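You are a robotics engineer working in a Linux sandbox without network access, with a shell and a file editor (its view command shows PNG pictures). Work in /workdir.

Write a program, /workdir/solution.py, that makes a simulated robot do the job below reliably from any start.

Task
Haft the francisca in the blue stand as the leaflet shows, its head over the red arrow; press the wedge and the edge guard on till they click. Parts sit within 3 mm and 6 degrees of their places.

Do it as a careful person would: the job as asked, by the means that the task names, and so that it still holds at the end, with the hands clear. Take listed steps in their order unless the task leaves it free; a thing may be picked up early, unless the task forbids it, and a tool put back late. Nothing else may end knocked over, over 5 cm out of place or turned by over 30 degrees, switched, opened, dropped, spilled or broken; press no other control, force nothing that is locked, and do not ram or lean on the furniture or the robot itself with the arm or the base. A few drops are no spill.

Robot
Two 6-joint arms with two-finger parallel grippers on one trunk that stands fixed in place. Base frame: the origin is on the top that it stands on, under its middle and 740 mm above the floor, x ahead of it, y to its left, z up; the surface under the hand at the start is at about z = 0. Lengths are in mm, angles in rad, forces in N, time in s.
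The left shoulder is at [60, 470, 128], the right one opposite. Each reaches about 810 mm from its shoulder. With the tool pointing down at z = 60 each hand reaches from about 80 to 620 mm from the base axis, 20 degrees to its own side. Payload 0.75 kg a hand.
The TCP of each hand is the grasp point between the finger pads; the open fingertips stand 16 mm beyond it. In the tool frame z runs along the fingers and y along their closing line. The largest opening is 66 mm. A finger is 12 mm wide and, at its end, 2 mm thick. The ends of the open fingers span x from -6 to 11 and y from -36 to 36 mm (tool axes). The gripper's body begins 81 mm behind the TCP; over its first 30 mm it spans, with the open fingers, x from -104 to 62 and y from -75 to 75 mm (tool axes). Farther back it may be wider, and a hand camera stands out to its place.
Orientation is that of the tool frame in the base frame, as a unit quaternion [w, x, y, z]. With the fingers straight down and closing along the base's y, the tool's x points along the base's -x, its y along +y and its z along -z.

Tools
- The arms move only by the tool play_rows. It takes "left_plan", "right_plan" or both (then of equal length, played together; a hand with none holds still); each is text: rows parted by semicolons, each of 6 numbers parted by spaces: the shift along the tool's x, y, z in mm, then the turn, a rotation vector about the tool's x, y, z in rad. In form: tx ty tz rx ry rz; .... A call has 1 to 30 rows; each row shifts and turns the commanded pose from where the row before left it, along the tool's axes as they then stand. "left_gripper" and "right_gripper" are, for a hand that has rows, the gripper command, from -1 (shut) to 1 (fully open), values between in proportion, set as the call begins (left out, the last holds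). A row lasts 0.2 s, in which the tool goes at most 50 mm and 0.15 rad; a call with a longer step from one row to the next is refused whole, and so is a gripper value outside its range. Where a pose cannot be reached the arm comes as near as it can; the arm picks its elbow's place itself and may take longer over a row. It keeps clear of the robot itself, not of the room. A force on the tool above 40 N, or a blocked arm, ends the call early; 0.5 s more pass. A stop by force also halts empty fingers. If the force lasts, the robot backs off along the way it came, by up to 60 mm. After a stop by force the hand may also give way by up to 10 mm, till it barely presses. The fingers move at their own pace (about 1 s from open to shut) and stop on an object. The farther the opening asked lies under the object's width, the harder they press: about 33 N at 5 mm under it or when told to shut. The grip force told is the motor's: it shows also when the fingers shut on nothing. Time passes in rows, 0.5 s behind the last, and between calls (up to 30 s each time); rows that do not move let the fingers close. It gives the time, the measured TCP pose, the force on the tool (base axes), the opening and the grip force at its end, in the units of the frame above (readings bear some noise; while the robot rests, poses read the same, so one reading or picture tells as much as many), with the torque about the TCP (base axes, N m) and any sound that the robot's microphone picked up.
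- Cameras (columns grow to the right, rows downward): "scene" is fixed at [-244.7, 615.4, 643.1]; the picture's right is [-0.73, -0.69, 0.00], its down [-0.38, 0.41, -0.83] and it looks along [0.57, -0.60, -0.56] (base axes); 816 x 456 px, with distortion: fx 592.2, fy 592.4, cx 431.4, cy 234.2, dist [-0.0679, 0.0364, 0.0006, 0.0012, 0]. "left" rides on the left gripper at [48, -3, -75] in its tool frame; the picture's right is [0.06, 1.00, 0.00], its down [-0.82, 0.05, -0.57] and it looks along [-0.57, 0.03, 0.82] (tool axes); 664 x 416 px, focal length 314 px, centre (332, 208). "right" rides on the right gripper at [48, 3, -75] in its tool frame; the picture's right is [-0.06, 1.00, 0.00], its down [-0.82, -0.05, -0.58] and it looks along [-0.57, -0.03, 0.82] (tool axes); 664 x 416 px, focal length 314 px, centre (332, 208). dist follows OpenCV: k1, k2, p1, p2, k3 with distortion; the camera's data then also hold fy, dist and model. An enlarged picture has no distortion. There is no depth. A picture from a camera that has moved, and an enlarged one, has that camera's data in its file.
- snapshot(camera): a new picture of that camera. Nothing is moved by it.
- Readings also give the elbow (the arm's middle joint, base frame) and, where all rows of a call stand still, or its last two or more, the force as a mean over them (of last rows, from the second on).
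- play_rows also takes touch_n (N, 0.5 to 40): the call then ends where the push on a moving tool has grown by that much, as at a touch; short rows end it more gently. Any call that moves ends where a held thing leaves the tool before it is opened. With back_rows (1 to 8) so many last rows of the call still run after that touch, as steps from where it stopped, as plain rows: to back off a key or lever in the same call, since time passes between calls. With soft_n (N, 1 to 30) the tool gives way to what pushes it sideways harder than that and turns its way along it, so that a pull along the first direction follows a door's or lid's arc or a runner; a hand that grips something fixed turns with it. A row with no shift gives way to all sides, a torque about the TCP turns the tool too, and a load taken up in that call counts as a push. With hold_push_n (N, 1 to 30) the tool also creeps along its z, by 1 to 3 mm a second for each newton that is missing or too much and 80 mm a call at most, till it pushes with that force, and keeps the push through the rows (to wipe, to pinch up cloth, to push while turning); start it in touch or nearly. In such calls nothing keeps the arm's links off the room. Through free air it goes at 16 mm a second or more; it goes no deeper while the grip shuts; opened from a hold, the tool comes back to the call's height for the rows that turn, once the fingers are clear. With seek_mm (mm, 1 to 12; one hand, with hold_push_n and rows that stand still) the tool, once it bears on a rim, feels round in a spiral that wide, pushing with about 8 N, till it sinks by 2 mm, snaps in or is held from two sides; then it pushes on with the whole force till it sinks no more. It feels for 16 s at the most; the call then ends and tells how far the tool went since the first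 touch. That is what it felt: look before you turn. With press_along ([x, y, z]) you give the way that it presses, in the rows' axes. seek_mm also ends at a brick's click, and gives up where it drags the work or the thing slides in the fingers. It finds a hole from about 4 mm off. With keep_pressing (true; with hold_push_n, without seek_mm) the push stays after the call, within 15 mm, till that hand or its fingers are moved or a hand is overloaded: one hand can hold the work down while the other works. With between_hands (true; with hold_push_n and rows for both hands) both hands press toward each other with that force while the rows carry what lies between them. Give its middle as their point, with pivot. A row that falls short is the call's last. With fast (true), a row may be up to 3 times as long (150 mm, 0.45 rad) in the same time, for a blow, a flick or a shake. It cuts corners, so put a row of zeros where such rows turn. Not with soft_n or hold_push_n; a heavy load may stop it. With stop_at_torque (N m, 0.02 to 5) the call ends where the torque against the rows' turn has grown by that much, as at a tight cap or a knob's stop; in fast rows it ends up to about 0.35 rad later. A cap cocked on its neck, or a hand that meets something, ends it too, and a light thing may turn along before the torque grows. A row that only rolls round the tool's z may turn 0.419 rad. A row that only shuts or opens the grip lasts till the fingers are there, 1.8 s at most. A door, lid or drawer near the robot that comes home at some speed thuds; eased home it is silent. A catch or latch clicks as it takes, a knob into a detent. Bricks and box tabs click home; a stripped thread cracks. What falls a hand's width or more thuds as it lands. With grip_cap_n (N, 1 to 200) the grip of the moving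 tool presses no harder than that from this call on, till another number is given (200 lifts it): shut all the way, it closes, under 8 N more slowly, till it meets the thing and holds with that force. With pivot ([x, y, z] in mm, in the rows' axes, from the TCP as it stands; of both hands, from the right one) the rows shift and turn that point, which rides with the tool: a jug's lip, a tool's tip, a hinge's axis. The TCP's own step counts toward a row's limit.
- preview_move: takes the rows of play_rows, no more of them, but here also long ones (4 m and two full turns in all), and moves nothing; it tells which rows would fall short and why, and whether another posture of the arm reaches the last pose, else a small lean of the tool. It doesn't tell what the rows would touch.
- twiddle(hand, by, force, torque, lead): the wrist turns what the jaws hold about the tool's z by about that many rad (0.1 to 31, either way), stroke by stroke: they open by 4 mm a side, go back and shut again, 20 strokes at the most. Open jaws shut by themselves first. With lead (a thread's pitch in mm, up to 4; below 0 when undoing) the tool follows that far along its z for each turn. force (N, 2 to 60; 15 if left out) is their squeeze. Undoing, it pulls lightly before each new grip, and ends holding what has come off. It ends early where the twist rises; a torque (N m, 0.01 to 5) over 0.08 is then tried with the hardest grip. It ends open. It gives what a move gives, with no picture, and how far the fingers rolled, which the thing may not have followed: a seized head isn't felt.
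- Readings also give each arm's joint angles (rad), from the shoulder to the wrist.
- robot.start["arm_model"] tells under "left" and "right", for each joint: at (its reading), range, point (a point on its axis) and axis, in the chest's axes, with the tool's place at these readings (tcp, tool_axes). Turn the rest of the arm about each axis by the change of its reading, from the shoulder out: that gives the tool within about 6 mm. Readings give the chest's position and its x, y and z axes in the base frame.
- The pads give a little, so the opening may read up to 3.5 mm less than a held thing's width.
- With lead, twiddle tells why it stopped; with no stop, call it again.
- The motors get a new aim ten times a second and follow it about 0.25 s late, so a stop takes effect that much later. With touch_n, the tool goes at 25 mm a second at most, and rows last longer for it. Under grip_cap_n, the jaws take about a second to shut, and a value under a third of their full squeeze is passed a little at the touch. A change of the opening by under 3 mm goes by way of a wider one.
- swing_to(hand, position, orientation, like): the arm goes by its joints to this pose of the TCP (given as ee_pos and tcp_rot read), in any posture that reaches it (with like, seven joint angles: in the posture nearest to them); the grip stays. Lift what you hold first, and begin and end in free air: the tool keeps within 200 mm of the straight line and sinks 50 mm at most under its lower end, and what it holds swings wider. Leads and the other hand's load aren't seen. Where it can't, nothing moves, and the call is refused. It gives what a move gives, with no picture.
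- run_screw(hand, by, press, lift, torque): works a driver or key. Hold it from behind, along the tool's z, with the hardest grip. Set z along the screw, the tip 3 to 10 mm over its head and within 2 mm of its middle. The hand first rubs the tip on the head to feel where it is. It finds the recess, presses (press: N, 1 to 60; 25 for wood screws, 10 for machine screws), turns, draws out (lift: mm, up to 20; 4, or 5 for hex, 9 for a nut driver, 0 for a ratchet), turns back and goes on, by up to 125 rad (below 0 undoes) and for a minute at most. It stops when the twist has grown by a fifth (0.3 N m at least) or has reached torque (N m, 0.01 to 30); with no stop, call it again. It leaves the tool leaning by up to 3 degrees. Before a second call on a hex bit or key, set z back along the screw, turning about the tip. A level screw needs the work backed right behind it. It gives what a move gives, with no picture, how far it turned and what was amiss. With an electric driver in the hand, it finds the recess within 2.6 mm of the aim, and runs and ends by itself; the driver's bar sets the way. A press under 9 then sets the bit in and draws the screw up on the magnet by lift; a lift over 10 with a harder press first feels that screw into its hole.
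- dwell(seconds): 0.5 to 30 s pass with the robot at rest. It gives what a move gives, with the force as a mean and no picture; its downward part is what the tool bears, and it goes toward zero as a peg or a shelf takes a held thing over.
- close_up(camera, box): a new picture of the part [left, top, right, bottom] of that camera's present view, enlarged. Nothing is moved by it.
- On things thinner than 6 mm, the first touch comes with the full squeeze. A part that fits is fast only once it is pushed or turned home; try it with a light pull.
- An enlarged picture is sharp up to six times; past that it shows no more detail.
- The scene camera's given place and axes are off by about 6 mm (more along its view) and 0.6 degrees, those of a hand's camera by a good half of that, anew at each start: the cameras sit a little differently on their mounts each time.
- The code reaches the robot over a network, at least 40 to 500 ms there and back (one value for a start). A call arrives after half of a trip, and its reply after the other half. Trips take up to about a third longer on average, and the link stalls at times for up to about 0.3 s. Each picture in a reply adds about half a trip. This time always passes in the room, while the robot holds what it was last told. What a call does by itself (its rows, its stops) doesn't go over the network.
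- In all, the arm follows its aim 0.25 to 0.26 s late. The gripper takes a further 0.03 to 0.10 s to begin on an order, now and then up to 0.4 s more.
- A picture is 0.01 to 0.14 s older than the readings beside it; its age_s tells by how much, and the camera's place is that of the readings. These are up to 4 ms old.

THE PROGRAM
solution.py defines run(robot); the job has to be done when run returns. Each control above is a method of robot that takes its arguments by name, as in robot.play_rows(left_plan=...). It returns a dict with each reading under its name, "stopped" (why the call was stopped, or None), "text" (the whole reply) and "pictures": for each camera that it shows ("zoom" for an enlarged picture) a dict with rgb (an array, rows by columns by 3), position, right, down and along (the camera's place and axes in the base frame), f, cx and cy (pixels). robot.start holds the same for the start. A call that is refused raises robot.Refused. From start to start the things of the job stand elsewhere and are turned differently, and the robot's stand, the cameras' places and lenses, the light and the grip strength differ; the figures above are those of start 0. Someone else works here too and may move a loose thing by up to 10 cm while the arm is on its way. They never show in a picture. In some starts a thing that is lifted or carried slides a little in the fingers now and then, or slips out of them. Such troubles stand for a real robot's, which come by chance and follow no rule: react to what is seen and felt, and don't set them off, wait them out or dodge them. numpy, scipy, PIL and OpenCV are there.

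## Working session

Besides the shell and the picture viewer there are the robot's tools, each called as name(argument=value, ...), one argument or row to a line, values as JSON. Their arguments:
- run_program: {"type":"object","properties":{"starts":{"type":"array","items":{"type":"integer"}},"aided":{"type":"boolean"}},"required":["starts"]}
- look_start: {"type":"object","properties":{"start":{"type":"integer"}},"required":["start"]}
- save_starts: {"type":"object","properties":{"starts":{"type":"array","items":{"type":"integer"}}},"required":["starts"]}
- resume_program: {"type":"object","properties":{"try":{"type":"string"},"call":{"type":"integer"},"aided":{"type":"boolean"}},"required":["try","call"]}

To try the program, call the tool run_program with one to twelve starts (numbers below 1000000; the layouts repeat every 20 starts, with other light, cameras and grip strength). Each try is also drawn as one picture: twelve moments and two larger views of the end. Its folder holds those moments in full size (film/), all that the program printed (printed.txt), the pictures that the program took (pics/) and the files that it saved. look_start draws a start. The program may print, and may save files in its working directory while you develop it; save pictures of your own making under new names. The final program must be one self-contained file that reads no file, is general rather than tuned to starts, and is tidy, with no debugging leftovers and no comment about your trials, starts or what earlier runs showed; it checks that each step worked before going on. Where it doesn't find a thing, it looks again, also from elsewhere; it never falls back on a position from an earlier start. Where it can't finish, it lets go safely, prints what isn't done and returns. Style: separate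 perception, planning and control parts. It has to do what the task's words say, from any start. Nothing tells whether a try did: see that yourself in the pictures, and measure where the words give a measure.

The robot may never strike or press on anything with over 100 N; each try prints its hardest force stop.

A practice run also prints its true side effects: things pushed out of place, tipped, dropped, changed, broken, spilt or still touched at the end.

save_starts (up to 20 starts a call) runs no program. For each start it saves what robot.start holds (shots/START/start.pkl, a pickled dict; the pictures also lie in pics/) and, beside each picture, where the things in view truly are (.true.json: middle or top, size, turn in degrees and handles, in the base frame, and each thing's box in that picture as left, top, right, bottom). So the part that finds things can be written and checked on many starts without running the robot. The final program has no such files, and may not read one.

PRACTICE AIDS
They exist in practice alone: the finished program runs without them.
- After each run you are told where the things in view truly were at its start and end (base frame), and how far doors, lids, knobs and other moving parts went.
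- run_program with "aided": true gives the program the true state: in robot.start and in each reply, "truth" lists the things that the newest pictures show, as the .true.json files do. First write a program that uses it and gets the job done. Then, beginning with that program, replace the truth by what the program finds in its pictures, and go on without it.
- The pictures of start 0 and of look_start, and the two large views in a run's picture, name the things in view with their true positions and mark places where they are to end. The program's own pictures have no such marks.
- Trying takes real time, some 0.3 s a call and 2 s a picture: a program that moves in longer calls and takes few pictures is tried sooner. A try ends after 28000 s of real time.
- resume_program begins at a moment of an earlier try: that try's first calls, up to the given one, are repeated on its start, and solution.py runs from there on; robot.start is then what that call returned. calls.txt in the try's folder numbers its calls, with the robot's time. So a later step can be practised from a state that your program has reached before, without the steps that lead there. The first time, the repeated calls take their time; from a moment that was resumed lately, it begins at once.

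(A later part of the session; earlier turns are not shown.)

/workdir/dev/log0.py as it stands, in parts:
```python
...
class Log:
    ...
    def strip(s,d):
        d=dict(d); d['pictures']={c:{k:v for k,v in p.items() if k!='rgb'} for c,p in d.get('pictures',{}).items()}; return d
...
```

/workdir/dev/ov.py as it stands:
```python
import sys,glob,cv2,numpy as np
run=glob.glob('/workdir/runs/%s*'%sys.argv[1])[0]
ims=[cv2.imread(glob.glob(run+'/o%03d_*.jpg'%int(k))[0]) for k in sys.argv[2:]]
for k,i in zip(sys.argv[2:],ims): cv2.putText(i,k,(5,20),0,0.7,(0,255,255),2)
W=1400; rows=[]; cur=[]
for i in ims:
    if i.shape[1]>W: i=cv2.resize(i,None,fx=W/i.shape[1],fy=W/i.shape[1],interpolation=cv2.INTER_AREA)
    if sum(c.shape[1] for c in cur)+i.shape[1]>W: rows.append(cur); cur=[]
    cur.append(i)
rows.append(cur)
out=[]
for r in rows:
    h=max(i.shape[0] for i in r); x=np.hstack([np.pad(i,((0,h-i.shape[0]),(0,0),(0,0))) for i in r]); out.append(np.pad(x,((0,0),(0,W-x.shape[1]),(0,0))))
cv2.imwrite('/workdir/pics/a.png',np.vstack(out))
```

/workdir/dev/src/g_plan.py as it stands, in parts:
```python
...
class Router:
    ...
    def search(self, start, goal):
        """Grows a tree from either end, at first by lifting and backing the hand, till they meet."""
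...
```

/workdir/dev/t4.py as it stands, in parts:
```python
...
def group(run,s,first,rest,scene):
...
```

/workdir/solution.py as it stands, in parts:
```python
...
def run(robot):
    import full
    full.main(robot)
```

View /workdir/pics/a.png

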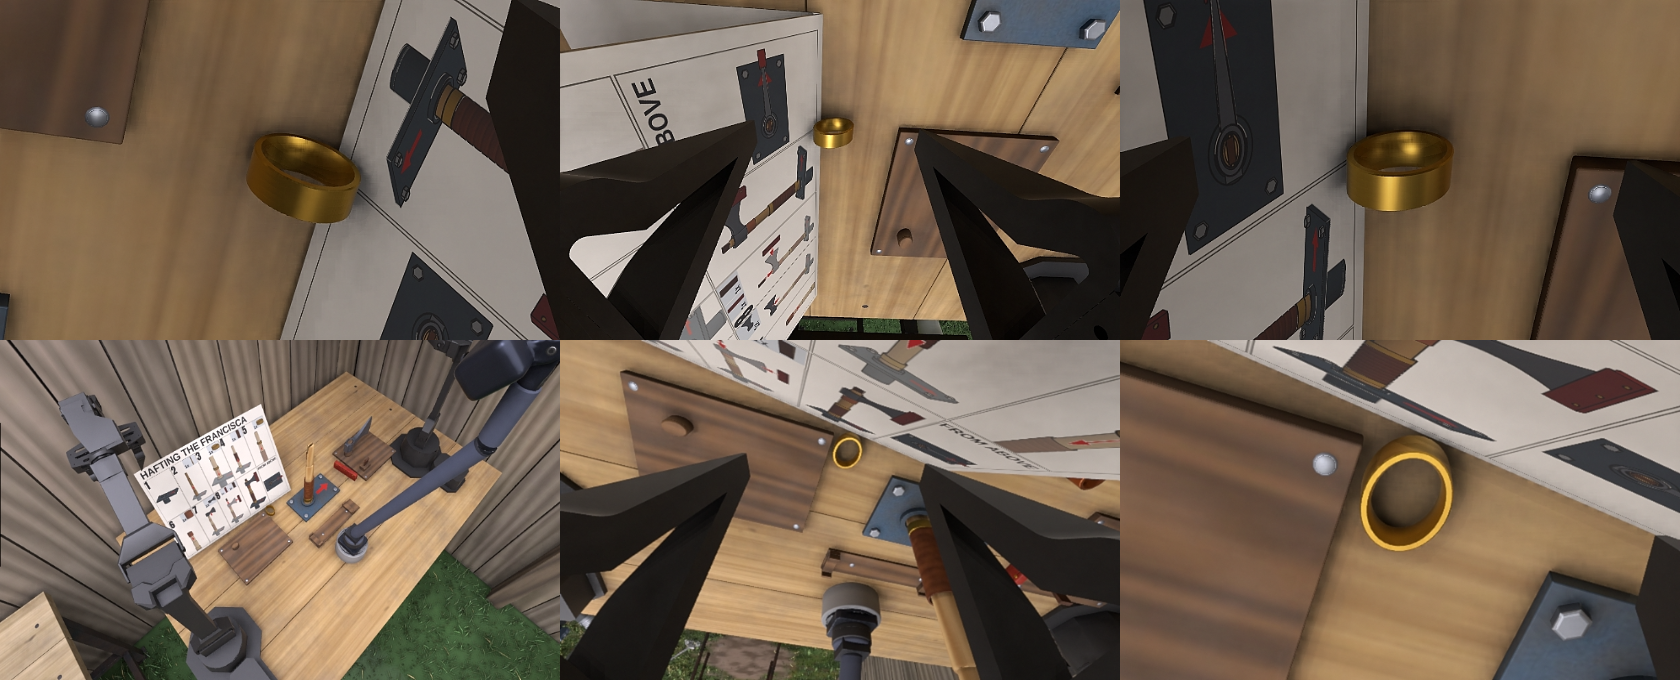

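```bash
cd /workdir/dev; cat t100.py; python t100.py ring | tail -75
```

```text
import glob,re,sys,collections
kind=sys.argv[1]; rows=[]
for f in sorted(glob.glob('/workdir/runs/0[2345]*/dev.txt')):
    L=open(f).read().split('\n'); run=f.split('/')[3]
    if int(run[:3])<29: continue
    for i,l in enumerate(L):
        if l.startswith('CARRY '+kind):
            blk=[]
            for m in L[i+1:]:
                if m.startswith('CARRY') or m.startswith('STATE'): break
                blk.append(m)
            g=re.search(r'grasp (\[.*?\])',l); tk=[m for m in blk if m.strip().startswith('take')]; h=[m for m in blk if m.strip().startswith('hold')]
            if not tk or not g: continue
            tr=[re.sub(r'.*TROUBLE (the \w+ arm was stopped: stopped in row \d+ \(\w+ hand\): )?','',m)[:28] for m in blk if 'TROUBLE' in m]
            if any('FORCED' in m for m in blk): tr=['forced']
            rows.append((re.search(r' w (\d+)',l).group(1),g.group(1),run[:3]+'_'+run[9:],l.split()[2][0],'seat' if 'spot None' in l else 'spot',tk[0].split()[-1],re.search(r'\[.*?\]',h[0]).group(0) if h else '',tr[:1] or ''))
for r in sorted(rows): print(*r)
30 [-3.4  0.9 11.3] 049_228 l seat 28.2 [-0.3 -0.1 -0.   0.4  1.5 -0.1] 
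30 [-3.4  0.9 11.3] 049_232 l seat 28.7  ['the held thing left the tool']
30 [-3.4  0.9 11.3] 049_232 l seat 28.7 [ 1.6 -0.7  0.4 -0.  -0.2 -0.1] 
30 [-3.4  0.9 11.3] 049_234 l seat 28.8 [ 1.7 -0.6  0.9  0.1 -0.5 -0.1] 
30 [-4.1  1.1 12.1] 036_50 l seat 28.8 [ 1.1 -1.3 -1.5  3.3  5.9 -0.1] 
30 [-4.1  1.1 12.1] 049_230 l seat 28.7 [-0.4 -1.3 -0.2  0.1  0.5 -0.1] 
30 [7.9 2.1 7.7] 036_48 l spot 28.5 [ 0.3  0.7 -0.1 -0.2 -0.4  0.4] 
32 [-2.8 -1.6 12.6] 045_151 l seat 30.8 [ 0.4  0.5 -1.2  0.9  0.  -0. ] 
32 [-3.   1.7 11.3] 049_209 l seat 28.3 [ 0.8 -3.1  1.  -0.6  0.2  0. ] ['the held thing left the tool']
32 [-3.3  1.9 11.1] 047_153 l seat 31.1 [-1.1  1.  -0.4 -0.1  0.4  0.3] 
32 [-6.8  3.9  3.9] 033_53 l seat 30.8 [ 0.2 -0.2  0.5 -0.1 -0.4 -0.7] 
34 [ 2.5 -2.5 11.3] 043_119 r seat 31.1 [-1.3  2.5 -1.8  0.2  0.3 -0.5] 
34 [ 2.5 -2.5 11.3] 044_119 r seat 31.2 [-1.5  0.7 -1.6  0.1  0.2 -0.4] 
34 [ 2.5 -2.5 11.3] 045_143 r seat 31.1  ['the held thing left the tool']
34 [ 2.5 -2.5 11.3] 045_159 r seat 31.3  ['the held thing left the tool']
34 [-2.3 -2.3 12.6] 036_48 l seat 31.3 [-0.9  0.3 -0.9  0.  -0.1  0.3] 
34 [-2.5 -2.5 11.3] 043_115 l seat 31.4 [ 0.1  0.7 -0.5  2.1 -2.  -0.2] 
34 [-2.5 -2.5 11.3] 044_135 l seat 31.6 [-1.8 -0.2 -0.8 -0.8  0.4  0.2] 
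34 [-2.5 -2.5 11.3] 045_155 l seat 31.4 [-1.5  0.1  1.3  0.1 -0.1 -0.1] 
34 [-2.5 -2.5 11.3] 049_235 l seat 31.6 [-1.  -1.6 -1.1 -0.6  0.3  0.2] 
34 [-2.7  2.7 11.1] 036_50 l seat 31.1 [ 0.  -1.  -0.7  2.6  1.2 -0.2] 
34 [-2.7  2.7 11.1] 049_230 l seat 31.1 [ 0.1 -1.2 -2.3  3.8  2.7 -0.3] 
34 [-3.4 -3.4 13.1] 043_118 l spot 31.1 [-0.  -0.   1.7  5.5 -5.6  1.5] 
36 [-1.6 -2.8 12.6] 036_40 l seat 34.7 [-0.6  0.7 -1.  -1.4  1.2  0. ] 
36 [-1.6 -2.8 12.6] 047_140 l seat 34.9 [ 0.5 -0.2 -0.  -1.2  0.5 -0. ] 
36 [-1.6 -2.8 12.6] 047_141 l seat 34.7 [ 0.5  0.1  0.1 -0.6  0.9 -0.1] 
36 [-1.9 -3.3 11.1] 043_127 l seat 35.0 [ 0.2  0.2 -1.4 -0.2 -0.   0.1] 
36 [-1.9 -3.3 11.1] 044_138 l seat 34.8 [ 1.8  1.1  0.2 -0.4  0.1  0.1] 
36 [-2.3 -4.  13.2] 041_98 l seat 35.0 [-1.7  0.5  0.4 -0.4  0.1 -0.1] 
37 [ 0.  -3.5 11.3] 029_5 l seat 36.8 [-2.  -1.6 -0.6 -0.   0.  -0. ] 
37 [ 0.  -3.5 11.3] 030_43 l seat 36.8 [-0.3 -1.7  1.1  0.8 -0.7  0. ] 
37 [ 0.  -3.5 11.3] 030_45 l seat 37.3 [-0.3 -0.6  1.5  0.4 -0.7  0. ] 
37 [ 0.  -3.5 11.3] 036_41 l seat 36.9 [ 0.3 -0.3  1.  -0.1 -0.6 -0. ] 
37 [ 0.  -3.5 11.3] 041_98 l seat 37.1 [ 0.3 -0.1 -0.3 -1.6 -1.3  0. ] 
37 [ 0.  -3.5 11.3] 043_118 l seat 37.2 [ 0.4  1.5  0.8  0.4 -0.6 -0. ] 
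37 [ 0.  -3.5 11.3] 043_119 l seat 36.7 [-0.  -1.2 -0.7 -1.2 -0.1 -0. ] 
37 [ 0.  -3.5 11.3] 044_119 l seat 36.8 [-0.6 -0.6 -0.5 -1.3 -0.4  0. ] 
37 [ 0.  -3.5 11.3] 045_143 l seat 36.5 [ 1.2 -1.  -1.   0.4  0.3 -0.1] ['the ring does not lie in the']
37 [ 0.  -3.5 11.3] 045_145 l seat 36.6 [-1.4  0.9  0.6 -0.1 -0.4  0. ] 
37 [ 0.  -3.5 11.3] 045_155 l seat 36.9 [ 0.9  2.   1.1  0.1  0.5 -0. ] 
37 [ 0.  -3.5 11.3] 045_158 l seat 36.7 [-1.5 -1.3 -1.4 -0.8  0.2  0.1] 
37 [ 0.  -3.5 11.3] 045_159 l seat 36.9 [-0.2 -2.5 -1.3  0.6 -0.6 -0. ] 
37 [ 0.  -3.5 11.3] 047_141 l seat 36.8 [-1.4 -0.2 -0.4  0.3 -0.3  0. ] 
37 [ 0.  -3.5 11.3] 047_153 r seat 37.1 [-0.3  0.7 -1.1 -3.   0.4 -0. ] 
37 [ 0.  -3.8 11.1] 033_53 r seat 36.9 [ 0.3  3.9 -1.  -1.7 -0.2 -0. ] 
37 [ 0.  -4.7 11.9] 032_44 l seat 36.8 [-1.   0.4  0.5 -0.8 -0.2  0.1] 
37 [ 0.9 -3.4 11.3] 034_67 r seat 35.2 [-0.3 -0.1 -1.1 -0.8 -0.6 -0.1] 
37 [ 0.9 -3.4 11.3] 036_41 r seat 35.3 [ 2.3 -0.9  0.3  0.8  0.5  0. ] 
37 [ 0.9 -3.4 11.3] 044_147 r seat 35.3 [ 0.8 -0.5 -0.8 -0.6  0.1 -0.1] 
37 [ 0.9 -3.4 11.3] 045_143 r seat 35.5 [ 0.7  0.4  0.1 -0.9 -0.  -0. ] 
37 [ 0.9 -3.4 11.3] 049_227 r seat 35.0  ['the held thing left the tool']
37 [ 1.  -3.7 11.1] 043_109 r seat 34.9 [-0.2 -1.8 -0.2  1.4  0.8  0. ] 
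37 [ 1.  -3.7 11.1] 043_111 l seat 35.2 [-0.3  0.5  0.  -0.5 -0.  -0. ] 
37 [ 1.  -3.7 11.1] 049_209 r seat 35.1 [ 1.2 -0.7 -0.9  0.3  0.2  0.1] 
37 [ 1.2 -4.5 11.9] 047_141 l seat 35.2 [ 0.6 -0.4 -0.4  0.4  0.1  0. ] ['forced']
37 [-0.  -3.5 11.3] 045_143 r seat 36.8 [ 0.4  0.   0.5 -0.2 -0.6  0. ] 
37 [-0.  -3.5 11.3] 045_158 l seat 36.9 [-1.9  1.4 -1.4 -2.   0.1 -0.1] 
37 [-0.  -3.5 12.5] 045_145 l spot 36.8 [-0.7 -1.6  0.3  1.5  0.4  0.3] 
37 [-0.  -3.8 11.1] 029_37 l seat 37.2 [-0.2  1.9  0.5  0.7  0.7 -0. ] 
37 [-0.  -3.8 11.1] 045_157 l seat 36.7 [-1.8  1.5 -0.6 -0.   0.1 -0.1] 
37 [-0.8 -3.1 12.6] 043_109 l seat 35.1 [-0.1  0.3  2.5 -0.8 -0.1  0.1] 
37 [-0.8 -3.1 12.6] 049_209 l seat 35.1  ['the ring has slipped out of ']
37 [-0.9 -3.4 11.3] 036_42 l seat 35.4 [-1.1 -0.4 -2.3 -6.9  1.6  0. ] 
37 [-0.9 -3.4 11.3] 040_94 l seat 35.3 [ 0.6  0.8 -0.2  1.  -0.6 -0. ] 
37 [-0.9 -3.4 11.3] 043_115 l seat 35.3 [ 0.8  0.6 -1.1 -1.2  0.1  0.1] 
37 [-0.9 -3.4 11.3] 043_122 l seat 35.4 [ 1.6 -0.3 -2.4 -8.   2.2  0. ] 
37 [-0.9 -3.4 11.3] 044_135 l seat 35.4 [ 0.4  2.1 -2.4 -6.9  1.7  0.1] 
37 [-0.9 -3.4 11.3] 045_145 l seat 34.9 [ 0.9  4.9 -1.5 -4.7  0.9  0.2] 
37 [-0.9 -3.4 11.3] 045_154 l seat 35.1 [ 0.2  0.3  0.4 -0.8  0.4 -0.1] 
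37 [-0.9 -3.4 11.3] 045_154 l seat 35.6 [ 0.3 -1.2  0.9 -1.3 -0.1  0.1] 
37 [-0.9 -3.4 11.3] 045_155 l seat 35.2  ['the ring cannot be made out ']
37 [-0.9 -3.4 11.3] 045_159 l seat 35.2 [-0.4  1.1 -2.4 -3.4  0.5  0.1] 
37 [-0.9 -3.4 11.3] 049_235 l seat 35.2 [ 0.3  1.4 -0.6 -1.3  0.6  0.1] 
37 [-1.  -3.7 11.1] 043_122 l seat 35.0 [-0.3  2.1 -0.3  0.5 -0.7  0.1] 
37 [-1.1 -4.1 12.1] 036_42 l seat 35.1 [ 0.4  0.8 -0.5  0.5 -0.6  0.1] 
```

```bash
cd /workdir/dev; cat t81.py; for a in "209 314 323" "209 343 351" "227 110 120" "227 139 146"; do set -- $a; echo == $1; python t81.py 049_start$1 $2 $3 | sed -e 's/; the commanded.*one//' | awk '{print}' | cut -c1-175; done
```

```text
from dv import *
L=readlog(f'/workdir/runs/{sys.argv[1]}/log.pkl')
for i in range(int(sys.argv[2]),int(sys.argv[3])+1):
    n,k,d=L[i]; s='left' if any('left' in str(x) for x in list(k)+[k.get('hand',''),k.get('camera','')]) else 'right'
    print(i,n,{a:(b if not isinstance(b,str) else b.count(';')+1) for a,b in k.items() if a not in('orientation','like','position')},d.get('stopped'),*[np.round(d[s+x],2) for x in('_ee_pos','_force','_joint angles','_gripper_width') if s+x in d]); 
    if len(sys.argv)>4: print(d['text'][:600])
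== 209
314 play_rows {'left_plan': 5} None [357.5 173.8  26. ] [-5.   4.6  4.2] [ 0.58  0.21  0.    2.26  1.45  0.44 -2.08] 58.7
315 snapshot {'camera': 1} None
316 play_rows {'left_plan': 4} None [360.2 165.2  15. ] [-6.7  4.6  2.4] [ 0.6   0.26  0.    2.23  1.48  0.43 -2.11] 58.7
317 play_rows {'left_plan': 3} None [363.7 162.3  13.1] [-8.3 10.4 11.3] [ 0.6   0.27  0.    2.23  1.54  0.43 -2.15] 57.9
318 play_rows {'left_plan': 3} None [363.9 162.2  13.1] [-10.9  11.2  11.8] [ 0.6   0.27  0.    2.22  1.52  0.43 -2.13] 57.9
319 play_rows {'left_plan': 3} None [364.1 161.8  13. ] [-4.8  9.  15. ] [ 0.6   0.28  0.    2.22  1.52  0.43 -2.13] 58.2
320 play_rows {'left_plan': 1, 'left_gripper': -1.0} None [370.5 163.2  12.9] [2.4 4.7 6.8] [ 0.59  0.28  0.    2.21  1.52  0.42 -2.13] 35.1
321 play_rows {'left_plan': 12} None [368.8 158.4  83.8] [ 0.3 -0.4 -3.6] [ 0.6   0.1   0.    2.15  1.07  0.48 -1.62] 0.2
322 play_rows {'left_plan': 1, 'left_gripper': -1.0} stopped in row 1 (left hand): the held thing left the tool [369.1 157.8  84.7] [ 1.3  0.4 -1. ] [ 0.6   0.1   0.    2.15  
323 play_rows {'left_plan': 3} None [369.1 157.   83.4] [1.4 0.1 3.1] [ 0.61  0.11  0.    2.15  1.09  0.48 -1.63] 0.2
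== 209
343 play_rows {'left_plan': 4} None [362.1 125.9  17.7] [-4.3  6.5  3.1] [ 1.15  0.41  0.    2.07 -1.47  0.75  2.23] 53.7
344 play_rows {'left_plan': 3} None [365.3 122.4  15.4] [-8.1  8.9  9.2] [ 1.14  0.43  0.    2.06 -1.48  0.74  2.24] 54.2
345 play_rows {'left_plan': 3} None [365.6 121.9  15.4] [-11.8   4.   12.2] [ 1.14  0.43  0.    2.06 -1.48  0.74  2.24] 54.6
346 play_rows {'left_plan': 3} None [366.2 121.   15.3] [-11.2   4.3  14.3] [ 1.14  0.43  0.    2.06 -1.5   0.74  2.24] 54.4
347 play_rows {'left_plan': 1, 'left_gripper': -1.0} None [373.1 124.9  15.1] [-6.1  3.8 10.9] [ 1.12  0.43  0.    2.06 -1.51  0.73  2.25] 28.3
348 play_rows {'left_plan': 11} None [375.4 127.   81.1] [-1.3 -0.6 -7. ] [ 1.12  0.27  0.    2.02 -1.3   0.77  1.96] 28.3
349 snapshot {'camera': 1} None
350 play_rows {'left_plan': 30} stopped in row 8 (left hand): the held thing left the tool [394.6 146.1 122.1] [ 3.3 -3.4  1.5] [ 0.97  0.26  0.    1.68 -0.58  1.04  0.92] 0.0
351 play_rows {'left_plan': 1, 'left_gripper': -1.0} None [394.7 146.2 121.8] [ 3.1 -4.3  1.9] [ 0.98  0.26  0.    1.68 -0.59  1.04  0.92] 0.0
== 227
110 play_rows {'right_plan': 22} None [ 377.9 -175.8   41.3] [-8.3 -3.5  2. ] [ 0.46  0.74  0.    1.33  0.66  1.69 -2.34] 51.4
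111 snapshot {'camera': 1} None
112 play_rows {'right_plan': 4} None [ 357.9 -164.    21.9] [10.8  6.4 -3.1] [ 0.5   0.74  0.    1.41  0.68  1.61 -2.36] 51.4
113 snapshot {'camera': 1} None
114 play_rows {'right_plan': 3} None [ 349.9 -160.9   15.5] [ 9.2  5.6 -4.3] [ 0.51  0.74  0.    1.44  0.7   1.58 -2.38] 51.4
115 play_rows {'right_plan': 3} None [ 343.4 -158.    12. ] [ 7.5  3.  -1.5] [ 0.52  0.74  0.    1.46  0.7   1.57 -2.38] 51.4
116 play_rows {'right_plan': 1, 'right_gripper': -1.0} None [ 343.  -157.4   12.3] [9.3 4.1 0.1] [ 0.52  0.74  0.    1.46  0.71  1.57 -2.38] 28.7
117 play_rows {'right_plan': 10} None [ 342.4 -156.2   81. ] [-0.3 -0.9 -6.5] [ 0.52  0.61  0.    1.42  0.72  1.69 -2.26] 28.7
118 snapshot {'camera': 1} None
119 play_rows {'right_plan': 24} stopped in row 24 (right hand): the held thing left the tool [211.9 -15.8 310.7] [1.1 2.1 1.5] [ 1.   -0.04  0.    1.62  0.8   0.94 -1.11] 0.3
120 play_rows {'right_plan': 1, 'right_gripper': -1.0} None [211.9 -15.9 310.7] [0.7 1.4 1.2] [ 1.   -0.04  0.    1.62  0.8   0.94 -1.11] 0.3
== 227
139 snapshot {'camera': 1} None
140 play_rows {'right_plan': 5} None [187.9 194.9  41.3] [ -0.3 -16.3   2.9] [ 1.56  0.92  0.    1.01 -1.05  0.77  1.43] 58.8
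141 snapshot {'camera': 1} None
142 play_rows {'right_plan': 4} None [194.3 202.8  33.4] [ -0.5 -17.4   2.8] [ 1.55  0.97  0.    0.94 -1.04  0.77  1.42] 58.8
143 play_rows {'right_plan': 3} None [198.2 207.   28.4] [ -0.4 -17.6   2.4] [ 1.54  1.    0.    0.91 -1.03  0.77  1.4 ] 58.8
144 play_rows {'right_plan': 1, 'right_gripper': -1.0} None [198.2 207.9  28.6] [-0.9 -3.   2.4] [ 1.54  1.    0.    0.9  -1.03  0.76  1.39] 35.0
145 play_rows {'right_plan': 11} stopped in row 10 (right hand): the held thing left the tool [198.3 208.6  94.4] [0.  6.6 2.8] [ 1.54  0.92  0.    0.84 -0.92  0.85  1.23] 0.1
146 play_rows {'right_plan': 1, 'right_gripper': -1.0} None [198.3 208.6  94.1] [0.5 6.4 2.1] [ 1.54  0.92  0.    0.84 -0.92  0.85  1.23] 0.1
```

```bash
cd /workdir/dev; nproc; sed -n 55,84p src/c_models.py; sed -n '/CARRY ring left cost 3.7/,/CARRY collar/p' /workdir/runs/049_start209/dev.txt | grep -v "locate\|blind\|STATE" | cut -c1-150 | head -32; grep -n "SHUT" src/*.py
```

```text
2
    return Mesh(loft([slab(-a, a, -b, b, z) for a, b, z in channel + spine], RED))


def finger_mesh(side, sections):
    return Mesh(loft([slab(x0, x1, side * y0, side * y1, z) for x0, x1, y0, y1, z in sections], BLACK))


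FIXTURES = {
    "stand": stand_mesh(),
    "left board": Mesh(box(-70, 80, 140, 340, 0, 10, WALNUT),
                       turned_shell([(8, 11.5, 10), (8, 11.5, 24)], WALNUT, place=pose((45, 290.5, 0)), n=16)),
    "right board": Mesh(box(-90, 80, -405, -215, 0, 10, WALNUT), box(-62, -38, -275, -235, 10, 23.6, WALNUT),
                        turned_shell([(13.8, 18, 10), (13.8, 18, 34.3), (8.5, 12.5, 34.3), (8.5, 12.5, 70)], WALNUT,
                                     place=pose((35, -255, 0)), n=24)),
    "cradle": cradle_mesh(),
}
MESHES = {
    "haft": haft_mesh(),
    "ring": tube_mesh(18.7, 14.7, 16.2, 12.2, 14, BRASS),
    "grip": tube_mesh(18.85, 14.95, 16.3, 12.4, 90, RUST, 0.4),
    "collar": tube_mesh(16.7, 12.6, 13.6, 9.4, 28, RUST),
    "head": head_mesh(),
    "wedge": Mesh(loft([slab(-10, 10, -0.8, 0.8, 0), slab(-10, 10, -3.5, 3.5, 43)], WALNUT)),
    "guard": guard_mesh(),
}
FINGER_TIPS = [finger_mesh(s, [(-1, 8.8, 0, 1.3, 16), (-16, 19.3, 3.4, 21.7, -34)]) for s in (1, -1)]
FINGER_ROOTS = [finger_mesh(s, [(-16, 20, 2.5, 21, -30), (-22, 29, 2.5, 24, -41), (-26, 32, 2.5, 26, -49),
                                (-26, 30, 2.5, 26, -57), (-20, 23, 2.5, 26, -62), (-20, 23, 2.5, 26, -81)])
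                for s in (1, -1)]

CARRY ring left cost 3.7 spot None w 37 open 59 back 50 grasp [-0.8 -3.1 12.6] call 306 t None
  travel right [ 424. -407.  349.] err 1.9 call 307
  travel left [367. 158.  83.] err 3.4 call 310
   fit 47 ring [0.71] E[-0.2  0.8  0.6] y0 t1/0 L 1.00 arm 3.7/0.6
  travel left [358. 201.  55.] err 1.9 call 312
   fit 48 ring [0.56] E[0.7 1.2 0.9] y0 t1/0 L 0.87 arm 1.9/0.3
   fit 49 ring [0.61] E[0.7 1.4 0.9] y0 t1/0 L 0.92 arm 0.3/0.1
  take [-2.   9.8 -2.2 -1.1 -0.4 -0.8] width 35.1
  !! TROUBLE the ring has slipped out of the fingers call 321
  !! TROUBLE the ring has slipped out of the fingers call 323
  travel left [424. 407. 347.] err 2.9 call 326
  travel left [388. 280. 214.] err 6.3 call 329
  travel left [366.  86. 142.] err 9.6 call 332
  identify 6 [379. 144.   6.] 2 True
 found 
    ring [379.4 143.2   7. ] E[0.4 2.2 0. ] y1 t0/0 
    collar [205.7 141.   14. ] E[0.7 1.  0. ] y-0 t0/0 
    guard [ 159.5 -334.7    5.4] E[  3.5   6.4 -15.6] y0 t86/11 stand [265.4  31.4   0. ] call 334
CARRY ring left cost 2.5 spot None w 32 open 54 back 50 grasp [-3.   1.7 11.3] call 334 t None
  travel left [377. 146.  73.] err 7.6 call 336
   fit 50 ring [0.78] E[0.1 1.1 0.6] y0 t0/0 L 1.08 arm 1.6/0.1
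  travel left [332. 143.  42.] err 8.7 call 338
   fit 51 ring [0.69] E[-0.3  0.6  0.2] y0 t1/0 L 0.96 arm 3.0/0.5
   fit 52 ring [0.7] E[-0.   0.9  0.4] y0 t1/0 L 0.98 arm 0.3/0.2
  take [-4.6  0.1  1.9  0.4 -0.6  0.4] width 28.3
   hold 53 0.94 [ 0.8 -3.1  1.  -0.6  0.2  0. ] 28.3 E[1.1 1.  0.8] y3 t1/1
  !! TROUBLE the left arm was stopped: stopped in row 8 (left hand): the held thing left the tool; the commanded pose is now the measured one call 350
  !! TROUBLE the ring has slipped out of the fingers call 352
  travel left [424. 406. 351.] err 1.2 call 356
  travel left [389. 280. 219.] err 1.2 call 359
  travel left [388. 113. 150.] err 1.5 call 362
  identify 6 [407. 176.  11.] 2 True
src/c_models.py:183:OPEN, SHUT = 66.0, 2.0
src/k_control.py:89:            if self.state.held and self.state.width < SHUT:
src/m_handle.py:104:        if not max(carry.width - 5, SHUT) < arm.state.width < carry.width + (2 if part.kind in TUBES else 5):
src/m_handle.py:369:        if arm.state.held and arm.state.width >= SHUT and not self.clicked() and not carry.threaded():
```

```bash
cd /workdir/dev; cat > t107.py <<'E'
import glob,re,sys,collections,numpy as np
rows=[]
for f in sorted(glob.glob('/workdir/runs/0[3456]*/dev.txt')):
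    L=open(f).read().split('\n'); run=f.split('/')[3]
    for i,l in enumerate(L):
        if l.startswith('CARRY '):
            blk=[]
            for m in L[i+1:]:
                if m.startswith('CARRY') or m.startswith('STATE'): break
                blk.append(m)
            tk=[m for m in blk if m.strip().startswith('take')]
            if not tk or any('FORCED' in m for m in blk): continue
            tr=[re.sub(r'.*TROUBLE (the \w+ arm was stopped: stopped in )?','',m)[:50] for m in blk if 'TROUBLE' in m]
            e=np.array(re.search(r'\[(.*?)\]',tk[0]).group(1).split(),float)
            rows.append((l.split()[1],re.search(r' w (\d+)',l).group(1),run[:3]+'_'+run[9:],re.search(r'cost (\S+)',l).group(1),tk[0].split()[-1],e[:3],tr[:1]))
for kind in ('haft','ring','grip','collar','head','wedge','guard'):
    R=[r for r in rows if r[0]==kind]; n=np.array([np.linalg.norm(r[5]) for r in R])
    print(kind,len(R),'err pct',np.percentile(n,[50,80,90,95]).round(1),'troubles',sum(bool(r[6]) for r in R))
    for r,x in zip(R,n):
        if r[6] or x>4: print('   ',*r[1:])
E
python t107.py
```

```text
haft 61 err pct [1.2 1.9 2.5 2.9] troubles 11
    28 033_47 3.2 24.4 [0.  0.3 0.6] ['the haft does not lie in the fingers as it should ']
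    30 041_91 0.8 28.3 [0.6 1.4 0.1] ['the haft catches on its way in call 176']
    30 041_95 4.7 26.6 [ 1.5 -1.8  1.7] ['the haft does not lie in the fingers as it should ']
    30 044_131 3.1 27.6 [ 5.1 -6.2  1.2] ['the haft does not lie in the fingers as it should ']
    30 044_135 2.2 28.5 [ 0.   0.7 -0.5] ['the haft does not lie in the fingers as it should ']
    30 047_153 1.1 27.8 [1.  0.2 0.4] ['the haft does not go home call 174']
    22 047_153 0.0 20.6 [1.3 0.1 0.9] ['the haft does not lie in the fingers as it should ']
    30 047_153 3.9 28.1 [-1.1 -0.1 -0.4] ['the left arm finds no clear way call 330']
    30 049_209 2.6 25.5 [-0.2  0.1  0.5] ['the haft does not lie in the fingers as it should ']
    30 049_234 0.8 28.8 [-0.8  1.3  0.8] ['the haft does not lie in the fingers as it should ']
    30 049_234 3.4 28.0 [ 1.  -0.4  0.2] ['the haft does not lie in the fingers as it should ']
ring 117 err pct [1.2 1.6 2.1 2.4] troubles 10
    29 032_46 3.0 29.1 [ 0.3 -0.1  0.1] ['row 10 (left hand): the held thing left the tool; ']
    34 045_143 3.2 31.1 [-0.4 -0.6  0.9] ['row 10 (right hand): the held thing left the tool;']
    37 045_143 2.6 36.5 [ 0.1 -1.2  0.1] ['the ring does not lie in the fingers as it should ']
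    37 045_155 4.4 35.2 [-0.5 -0.5 -0.1] ['the ring cannot be made out in the fingers call 84']
    34 045_159 3.0 31.3 [-0.2  0.4  0.7] ['row 11 (right hand): the held thing left the tool;']
    37 049_209 3.7 35.1 [-2.   9.8 -2.2] ['the ring has slipped out of the fingers call 321']
    32 049_209 2.5 28.3 [-4.6  0.1  1.9] ['row 8 (left hand): the held thing left the tool; t']
    30 049_227 3.0 28.7 [-1.4 -0.2 -0.5] ['row 24 (right hand): the held thing left the tool;']
    37 049_227 4.0 35.0 [-0.4  1.6 -0.2] ['row 10 (right hand): the held thing left the tool;']
    30 049_232 2.9 28.7 [-0.5 -0.1 -0.2] ['row 10 (left hand): the held thing left the tool; ']
grip 61 err pct [1.3 1.7 1.8 2.3] troubles 3
    36 033_56 1.3 33.8 [-0.1  0.5  0.8] ['the grip catches on its way in call 305']
    37 047_146 8.3 35.5 [1.1 2.8 0.7] ['the grip does not lie in the fingers as it should ']
    37 049_236 5.0 35.5 [ 0.5 -0.5  1.5] ['the grip does not lie in the fingers as it should ']
collar 59 err pct [1.  1.7 2.  2.6] troubles 1
    26 036_48 1.2 23.7 [ 0.3 -0.1 -0.1] ['the collar has slipped out of the fingers call 291']
    33 049_209 0.5 33.0 [-1.4  2.6 -2.7] []
head 50 err pct [1.2 1.5 1.9 4.7] troubles 9
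    12 043_112 1.3 15.8 [-2.5 -2.1 -3.9] ['the head cannot be made out in the fingers call 47']
    12 043_119 1.3 14.3 [ 0.1  1.2 -6.9] ['row 20 (right hand): the held thing left the tool;']
    11 044_119 2.8 12.6 [-0.1  0.7  0.3] ['row 17 (right hand): the held thing left the tool;']
    11 044_119 6.3 12.5 [ 0.1 -0.1 -0.4] ['row 18 (right hand): the held thing left the tool;']
    11 044_119 7.7 12.6 [-0.3  0.4  0.1] ['row 19 (right hand): the held thing left the tool;']
    11 044_135 4.1 13.7 [-0.6 -0.8  0.6] ['the head does not lie in the fingers as it should ']
    12 045_151 1.4 14.5 [-1.2 -0.2 -4.6] []
    12 045_154 0.8 15.2 [-0.5  1.1  0.3] ['the head is not to be seen in its place call 291']
    12 045_159 1.7 14.3 [-0.6 -1.2 -4.4] []
    12 047_140 0.4 13.9 [ 0.1 -1.9  1.3] ['row 7 (right hand): the held thing left the tool; ']
    12 047_141 1.1 14.9 [ 0.9  0.3 -0.6] ['row 8 (right hand): the held thing left the tool; ']
wedge 41 err pct [1.1 1.9 2.5 3.4] troubles 1
    6 036_42 1.6 4.5 [-0.3 -0.3  1.9] ['the wedge does not lie in the fingers as it should']
    20 040_94 1.6 19.0 [1.  3.  3.1] []
    20 044_131 2.0 19.3 [ 3.3 -3.7  2.7] []
guard 60 err pct [1.2 1.8 2.7 3.4] troubles 2
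    15 033_53 0.0 13.7 [-0.3  0.5 -1.7] ['row 30 (right hand): the held thing left the tool;']
    28 044_112 12.0 26.7 [-1.7 -3.7 -7.2] []
    28 045_159 4.0 27.2 [0.2 1.  0.3] ['row 8 (right hand): the held thing left the tool; ']
```

```bash
cd /workdir/dev; sed -n '/CARRY haft left cost 0.8/,/CARRY haft right/p' /workdir/runs/049_start234/dev.txt | grep -v "locate\|blind\|STATE\|    ring\|    grip\|    collar" | cut -c1-150
```

```text
CARRY haft left cost 0.8 spot None w 30 open 52 back 50 grasp [ -0.   -6.  153.5] call 45 t None
  travel left [232. -47.  78.] err 3.2 call 47
   fit 1 haft [0.79] E[1.4 0.5 0.8] y-0 t90/90 L 1.11 arm 1.2/0.1
   fit 2 haft [0.81] E[1.1 1.8 1.1] y-0 t90/90 L 1.12 arm 0.7/0.1
  take [-0.8  1.3  0.8 -0.2 -0.2 -0.2] width 28.8
   hold 3 0.97 [-0.4 -1.6  4.  -0.8 -0.3 -0. ] 28.8 E[1.3 0.1 1. ] y0 t89/90
  travel left [361. -23. 197.] err 1.2 call 58
  travel right [ 365. -104.   71.] err 1.5 call 59
   hold  0.57 [-0.1  0.8  1.6  0.1  0.  -0.4] 28.8 E[ 2.3 -3.1 -0.1] y5 t0/1
   fit 4 haft [0.75 0.48 0.  ] E[ 1.6 -1.9 -1. ] y5 t1/1 L 0.62 arm 2.2/0.7 0.0/0.0
  travel right [424. -85. 142.] err 4.7 call 65
   fit 5 haft [0.78 0.32 0.   0.66] E[ 1.  -1.5 -2.7] y4 t1/2 L 0.57 arm 1.0/0.8 0.0/0.0
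  measure gate 60.0 short 69.3 off 4.6 turn 2.6 lean 0
  aligned 8 short 68.9 off 0.7 turn 0.4
  LOOSE short 56.9 off 3.7 turn 1.3 -> False short 56.4 off 5.3 turn 1.5
  advance 48.0 False short 56.4 off 5.3 turn 1.5 [  2.8 -13.3  -4. ]
   hold  0.72 [ -0.8  13.1   5.    5.2   0.8 -10.3] 27.8 E[ 2.6 -2.4 -0.6] y0 t5/6
   fit 6 haft [0.79 0.72 0.  ] E[ 2.2 -2.2 -0.6] y0 t5/6 L 0.73 arm 0.9/0.2 0.1/0.0
  travel right [ 322. -170.  155.] err 1.2 call 82
   fit 7 haft [0.8  0.65 0.   0.68] E[ 1.  -1.5 -1.2] y5 t6/6 L 0.70 arm 1.9/0.2 0.1/0.0
  measure gate 60.0 short 79.6 off 14.7 turn 8.0 lean 0
   hold  0.76 [-0.1 -0.8  2.3 -0.5 -0.1 -3. ] 27.8 E[ 2.4 -1.5 -1.5] y2 t1/0
   fit 8 haft [0.79 0.83 0.  ] E[ 1.6 -0.8 -1.8] y0 t0/0 L 0.83 arm 1.3/0.1 0.1/0.0
  travel right [425. -84. 145.] err 7.1 call 89
   fit 9 haft [0.78 0.61 0.   0.56] E[ 1.1 -1.4 -3.3] y5 t0/1 L 0.65 arm 0.9/0.3 0.1/0.0
  measure gate 60.0 short 72.7 off 1.2 turn 0.7 lean 0
  aligned 15 short 69.5 off 1.0 turn 0.5
  LOOSE short 56.5 off 4.6 turn 1.2 -> False short 57.0 off 4.6 turn 1.3
  advance 48.0 False short 57.0 off 4.6 turn 1.3 [  3.4 -15.2  -2.9]
   hold  0.66 [ -3.6  14.1   5.    5.5   1.8 -10. ] 27.3 E[ 1.4 -2.  -1.2] y1 t6/6
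   fit 10 haft [0.74 0.73 0.  ] E[ 1.1 -2.   0.2] y1 t6/6 L 0.71 arm 0.1/0.6 0.1/0.0
  travel right [422. -81. 138.] err 1.6 call 107
   fit 11 haft [0.76 0.55 0.   0.54] E[ 1.7 -3.4  1.4] y8 t6/7 L 0.59 arm 1.7/0.5 0.4/0.1
  measure gate 60.0 short 83.4 off 16.9 turn 6.8 lean 0
   hold  0.76 [ 0.1 10.4  2.8  4.3  0.2 -7.3] 27.3 E[ 2.4 -3.6  2.6] y2 t4/4
   fit 12 haft [0.8  0.74 0.  ] E[ 2.2 -3.1  2. ] y1 t4/4 L 0.77 arm 0.5/0.1 0.1/0.0
  travel right [422. -82. 136.] err 2.7 call 114
   fit 13 haft [0.83 0.32 0.   0.51] E[ 2.5 -3.7  0.4] y7 t4/5 L 0.53 arm 0.4/0.1 0.3/0.1
  measure gate 60.0 short 71.9 off 12.5 turn 5.1 lean 0
   hold  0.78 [-0.1  9.1  3.9  3.8  0.3 -5. ] 27.3 E[ 2.8 -3.5  2.6] y4 t3/3
   fit 14 haft [0.76 0.77 0.  ] E[ 2.5 -3.1  2. ] y3 t3/3 L 0.78 arm 0.6/0.2 0.0/0.0
  travel right [420. -82. 138.] err 2.2 call 121
   fit 15 haft [0.82 0.39 0.   0.5 ] E[ 2.1 -3.5  3.8] y16 t4/4 L 0.57 arm 0.2/0.1 0.1/0.0
  measure gate 60.0 short 77.1 off 9.6 turn 7.8 lean 0
   hold  0.82 [  0.1   8.3  -0.1   3.7   0.2 -14.2] 27.6 E[ 2.1 -2.9  1.2] y3 t4/4
   fit 16 haft [0.77 0.79 0.83] E[ 1.5 -2.2 -0.5] y0 t3/4 L 0.81 arm 0.9/0.1 0.2/0.1
  travel right [421. -82. 140.] err 1.3 call 128
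   fit 17 haft [0.77 0.72 0.55 0.74] E[ 1.3 -2.4 -0.7] y1 t3/4 L 0.76 arm 1.3/0.1 0.2/0.1
  !! TROUBLE the haft does not lie in the fingers as it should call 130
  travel right [ 424. -406.  348.] err 1.5 call 133
  travel left [ 101. -138.  191.] err 1.9 call 135
   hold 18 0.36 [ 13.8 -22.6   3.5  -9.6   5.7  77.5] 27.6 E[-7.9  2.4  0.3] y80 t7/7
  press 2 short 1.2 off 3.6 turn 0.8 [-0.8  1.8  5.8] []
  !! TROUBLE the haft was put down aslant call 142
  travel left [425. 404. 352.] err 2.4 call 143
  travel right [ 203. -153.  198.] err 2.1 call 146
 found 
    guard [ 375.5 -194.1   13.4] E[ 1.5 -2.1 -0.5] y-0 t0/0 stand [366.3 -21.9  -0. ] call 147
CARRY haft left cost 3.4 spot None w 30 open 52 back 50 grasp [ -0.   -5.1 124.7] call 147 t None
  travel right [ 424. -406.  349.] err 0.7 call 148
  travel left [191. -60.  68.] err 4.5 call 150
   fit 19 haft [0.74] E[ 0.5 -0.8 -0.3] y-1 t89/89 L 1.04 arm 2.7/0.4
   fit 20 haft [0.77] E[ 0.1 -1.1  0. ] y-0 t89/89 L 1.05 arm 0.5/0.2
  take [ 1.  -0.4  0.2  0.   0.4  0.3] width 28.0
   hold 21 1.02 [ 0.5 -0.1  0.  -0.3 -0.4 -0. ] 28.0 E[-0.7 -2.2 -0.1] y-1 t89/89
  travel left [361. -25. 170.] err 2.8 call 160
  travel right [ 386. -101.   72.] err 2.0 call 161
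   hold  0.87 [ 0.1 -0.3  2.8  0.4 -0.  12.2] 28.0 E[ 1.3 -1.8  0.1] y1 t1/1
   fit 22 haft [0.85 0.81 0.87] E[ 1.2 -1.9  0.1] y0 t1/1 L 0.87 arm 0.6/0.1 0.0/0.0
  travel right [402. -93. 208.] err 0.7 call 167
   fit 23 haft [0.85 0.77 0.79 0.06] E[-6.5 -1.4  1.7] y-10 t1/10 L 0.57 arm 0.7/0.4 0.6/0.2
  measure gate 60.0 short 76.8 off 1.6 turn 6.7 lean 0
   hold  0.77 [ -0.5 -24.1   2.8 -11.3   1.4  10.3] 27.9 E[ 1.2 -1.7  0. ] y1 t11/11
   fit 24 haft [0.77 0.77 0.91] E[ 1.3 -1.7  0.3] y0 t11/11 L 0.94 arm 0.2/0.4 0.2/0.1
  measure gate 60.0 short 75.4 off 22.6 turn 14.7 lean 0
   hold  0.8 [ -6.9 -19.6   2.1  -9.1   4.    6.5] 27.6 E[ 0.1 -1.3  0.4] y2 t10/10
   fit 25 haft [0.72 0.75 0.91] E[ 0.3 -1.3  0.5] y1 t10/10 L 0.92 arm 1.2/0.2 0.1/0.0
  !! TROUBLE the haft does not lie in the fingers as it should call 177
  travel right [ 424. -406.  350.] err 0.9 call 179
  travel left [ 103. -130.  161.] err 3.3 call 181
   hold 26 0.78 [-0.4  0.1 -0.3 -0.5  0.3 -3. ] 27.6 E[ 1.7 -2.4  0. ] y-2 t11/11
  press 2 short 1.5 off 2.0 turn 0.9 [-2.   7.8  6. ] []
  !! TROUBLE the haft was put down aslant call 188
  travel left [423. 406. 352.] err 2.4 call 189
  travel right [ 148. -227.  197.] err 1.2 call 192
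  travel right [238. -93. 174.] err 1.4 call 194
  travel right [ 425. -406.  349.] err 1.4 call 197
  travel left [250.  67. 302.] err 3.1 call 198
 found 
    guard [ 375.5 -194.1   13.4] E[ 1.5 -2.1 -0.5] y-0 t0/0 stand [366.3 -21.9  -0. ] call 199
CARRY haft right cost 0.3 spot None w 30 open 52 back 50 grasp [ -0.   -0.7 146.6] call 199 t None
```

```bash
cd /workdir/dev; python ov.py 049_start234 22 24; python t81.py 049_start234 160 177 | cut -c1-170
```

```text
160 play_rows {'left_plan': 1} None [364.2 -17.2 165.6] [ 0.  -2.   1.8] [ 1.35  0.65  0.    1.34 -1.43  1.3   1.99] 28.0
161 play_rows {'right_plan': 19} None [383.1 -97.1  68.6] [2.4 0.4 4.1] [ 0.6   0.44  0.    1.68  0.87  0.98 -1.78] 65.9
162 snapshot {'camera': 1} None
163 play_rows {'left_plan': 4} None [363.8 -14.9 151. ] [-0.2 -2.2  2.4] [ 1.35  0.66  0.    1.36 -1.44  1.3   2.02] 28.0
164 snapshot {'camera': 1} None
165 close_up {'camera': 1, 'box': [188, 61, 477, 242]} None
166 close_up {'camera': 1, 'box': [355, 207, 518, 298]} None
167 play_rows {'right_plan': 16} None [403.  -90.5 206. ] [-12.  -13.3  -6.8] [ 0.83  0.61  0.    0.75  0.03  1.79 -1.29] 65.9
168 snapshot {'camera': 1} None
169 close_up {'camera': 1, 'box': [261, 103, 404, 192]} None
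170 play_rows {'left_plan': 6} None [364.3 -15.4 146.6] [  3.1 -14.8  -5.1] [ 1.34  0.6   0.    1.48 -1.5   1.17  2.07] 27.9
171 snapshot {'camera': 1} None
172 close_up {'camera': 1, 'box': [261, 104, 404, 193]} None
173 close_up {'camera': 1, 'box': [355, 207, 518, 298]} None
174 play_rows {'left_plan': 10} None [367.8 -11.3 145.1] [ 2.4 -8.5 -3. ] [ 1.31  0.59  0.    1.67 -1.87  1.16  2.34] 27.6
175 snapshot {'camera': 1} None
176 close_up {'camera': 1, 'box': [261, 103, 405, 193]} None
177 close_up {'camera': 1, 'box': [355, 207, 518, 298]} None
```

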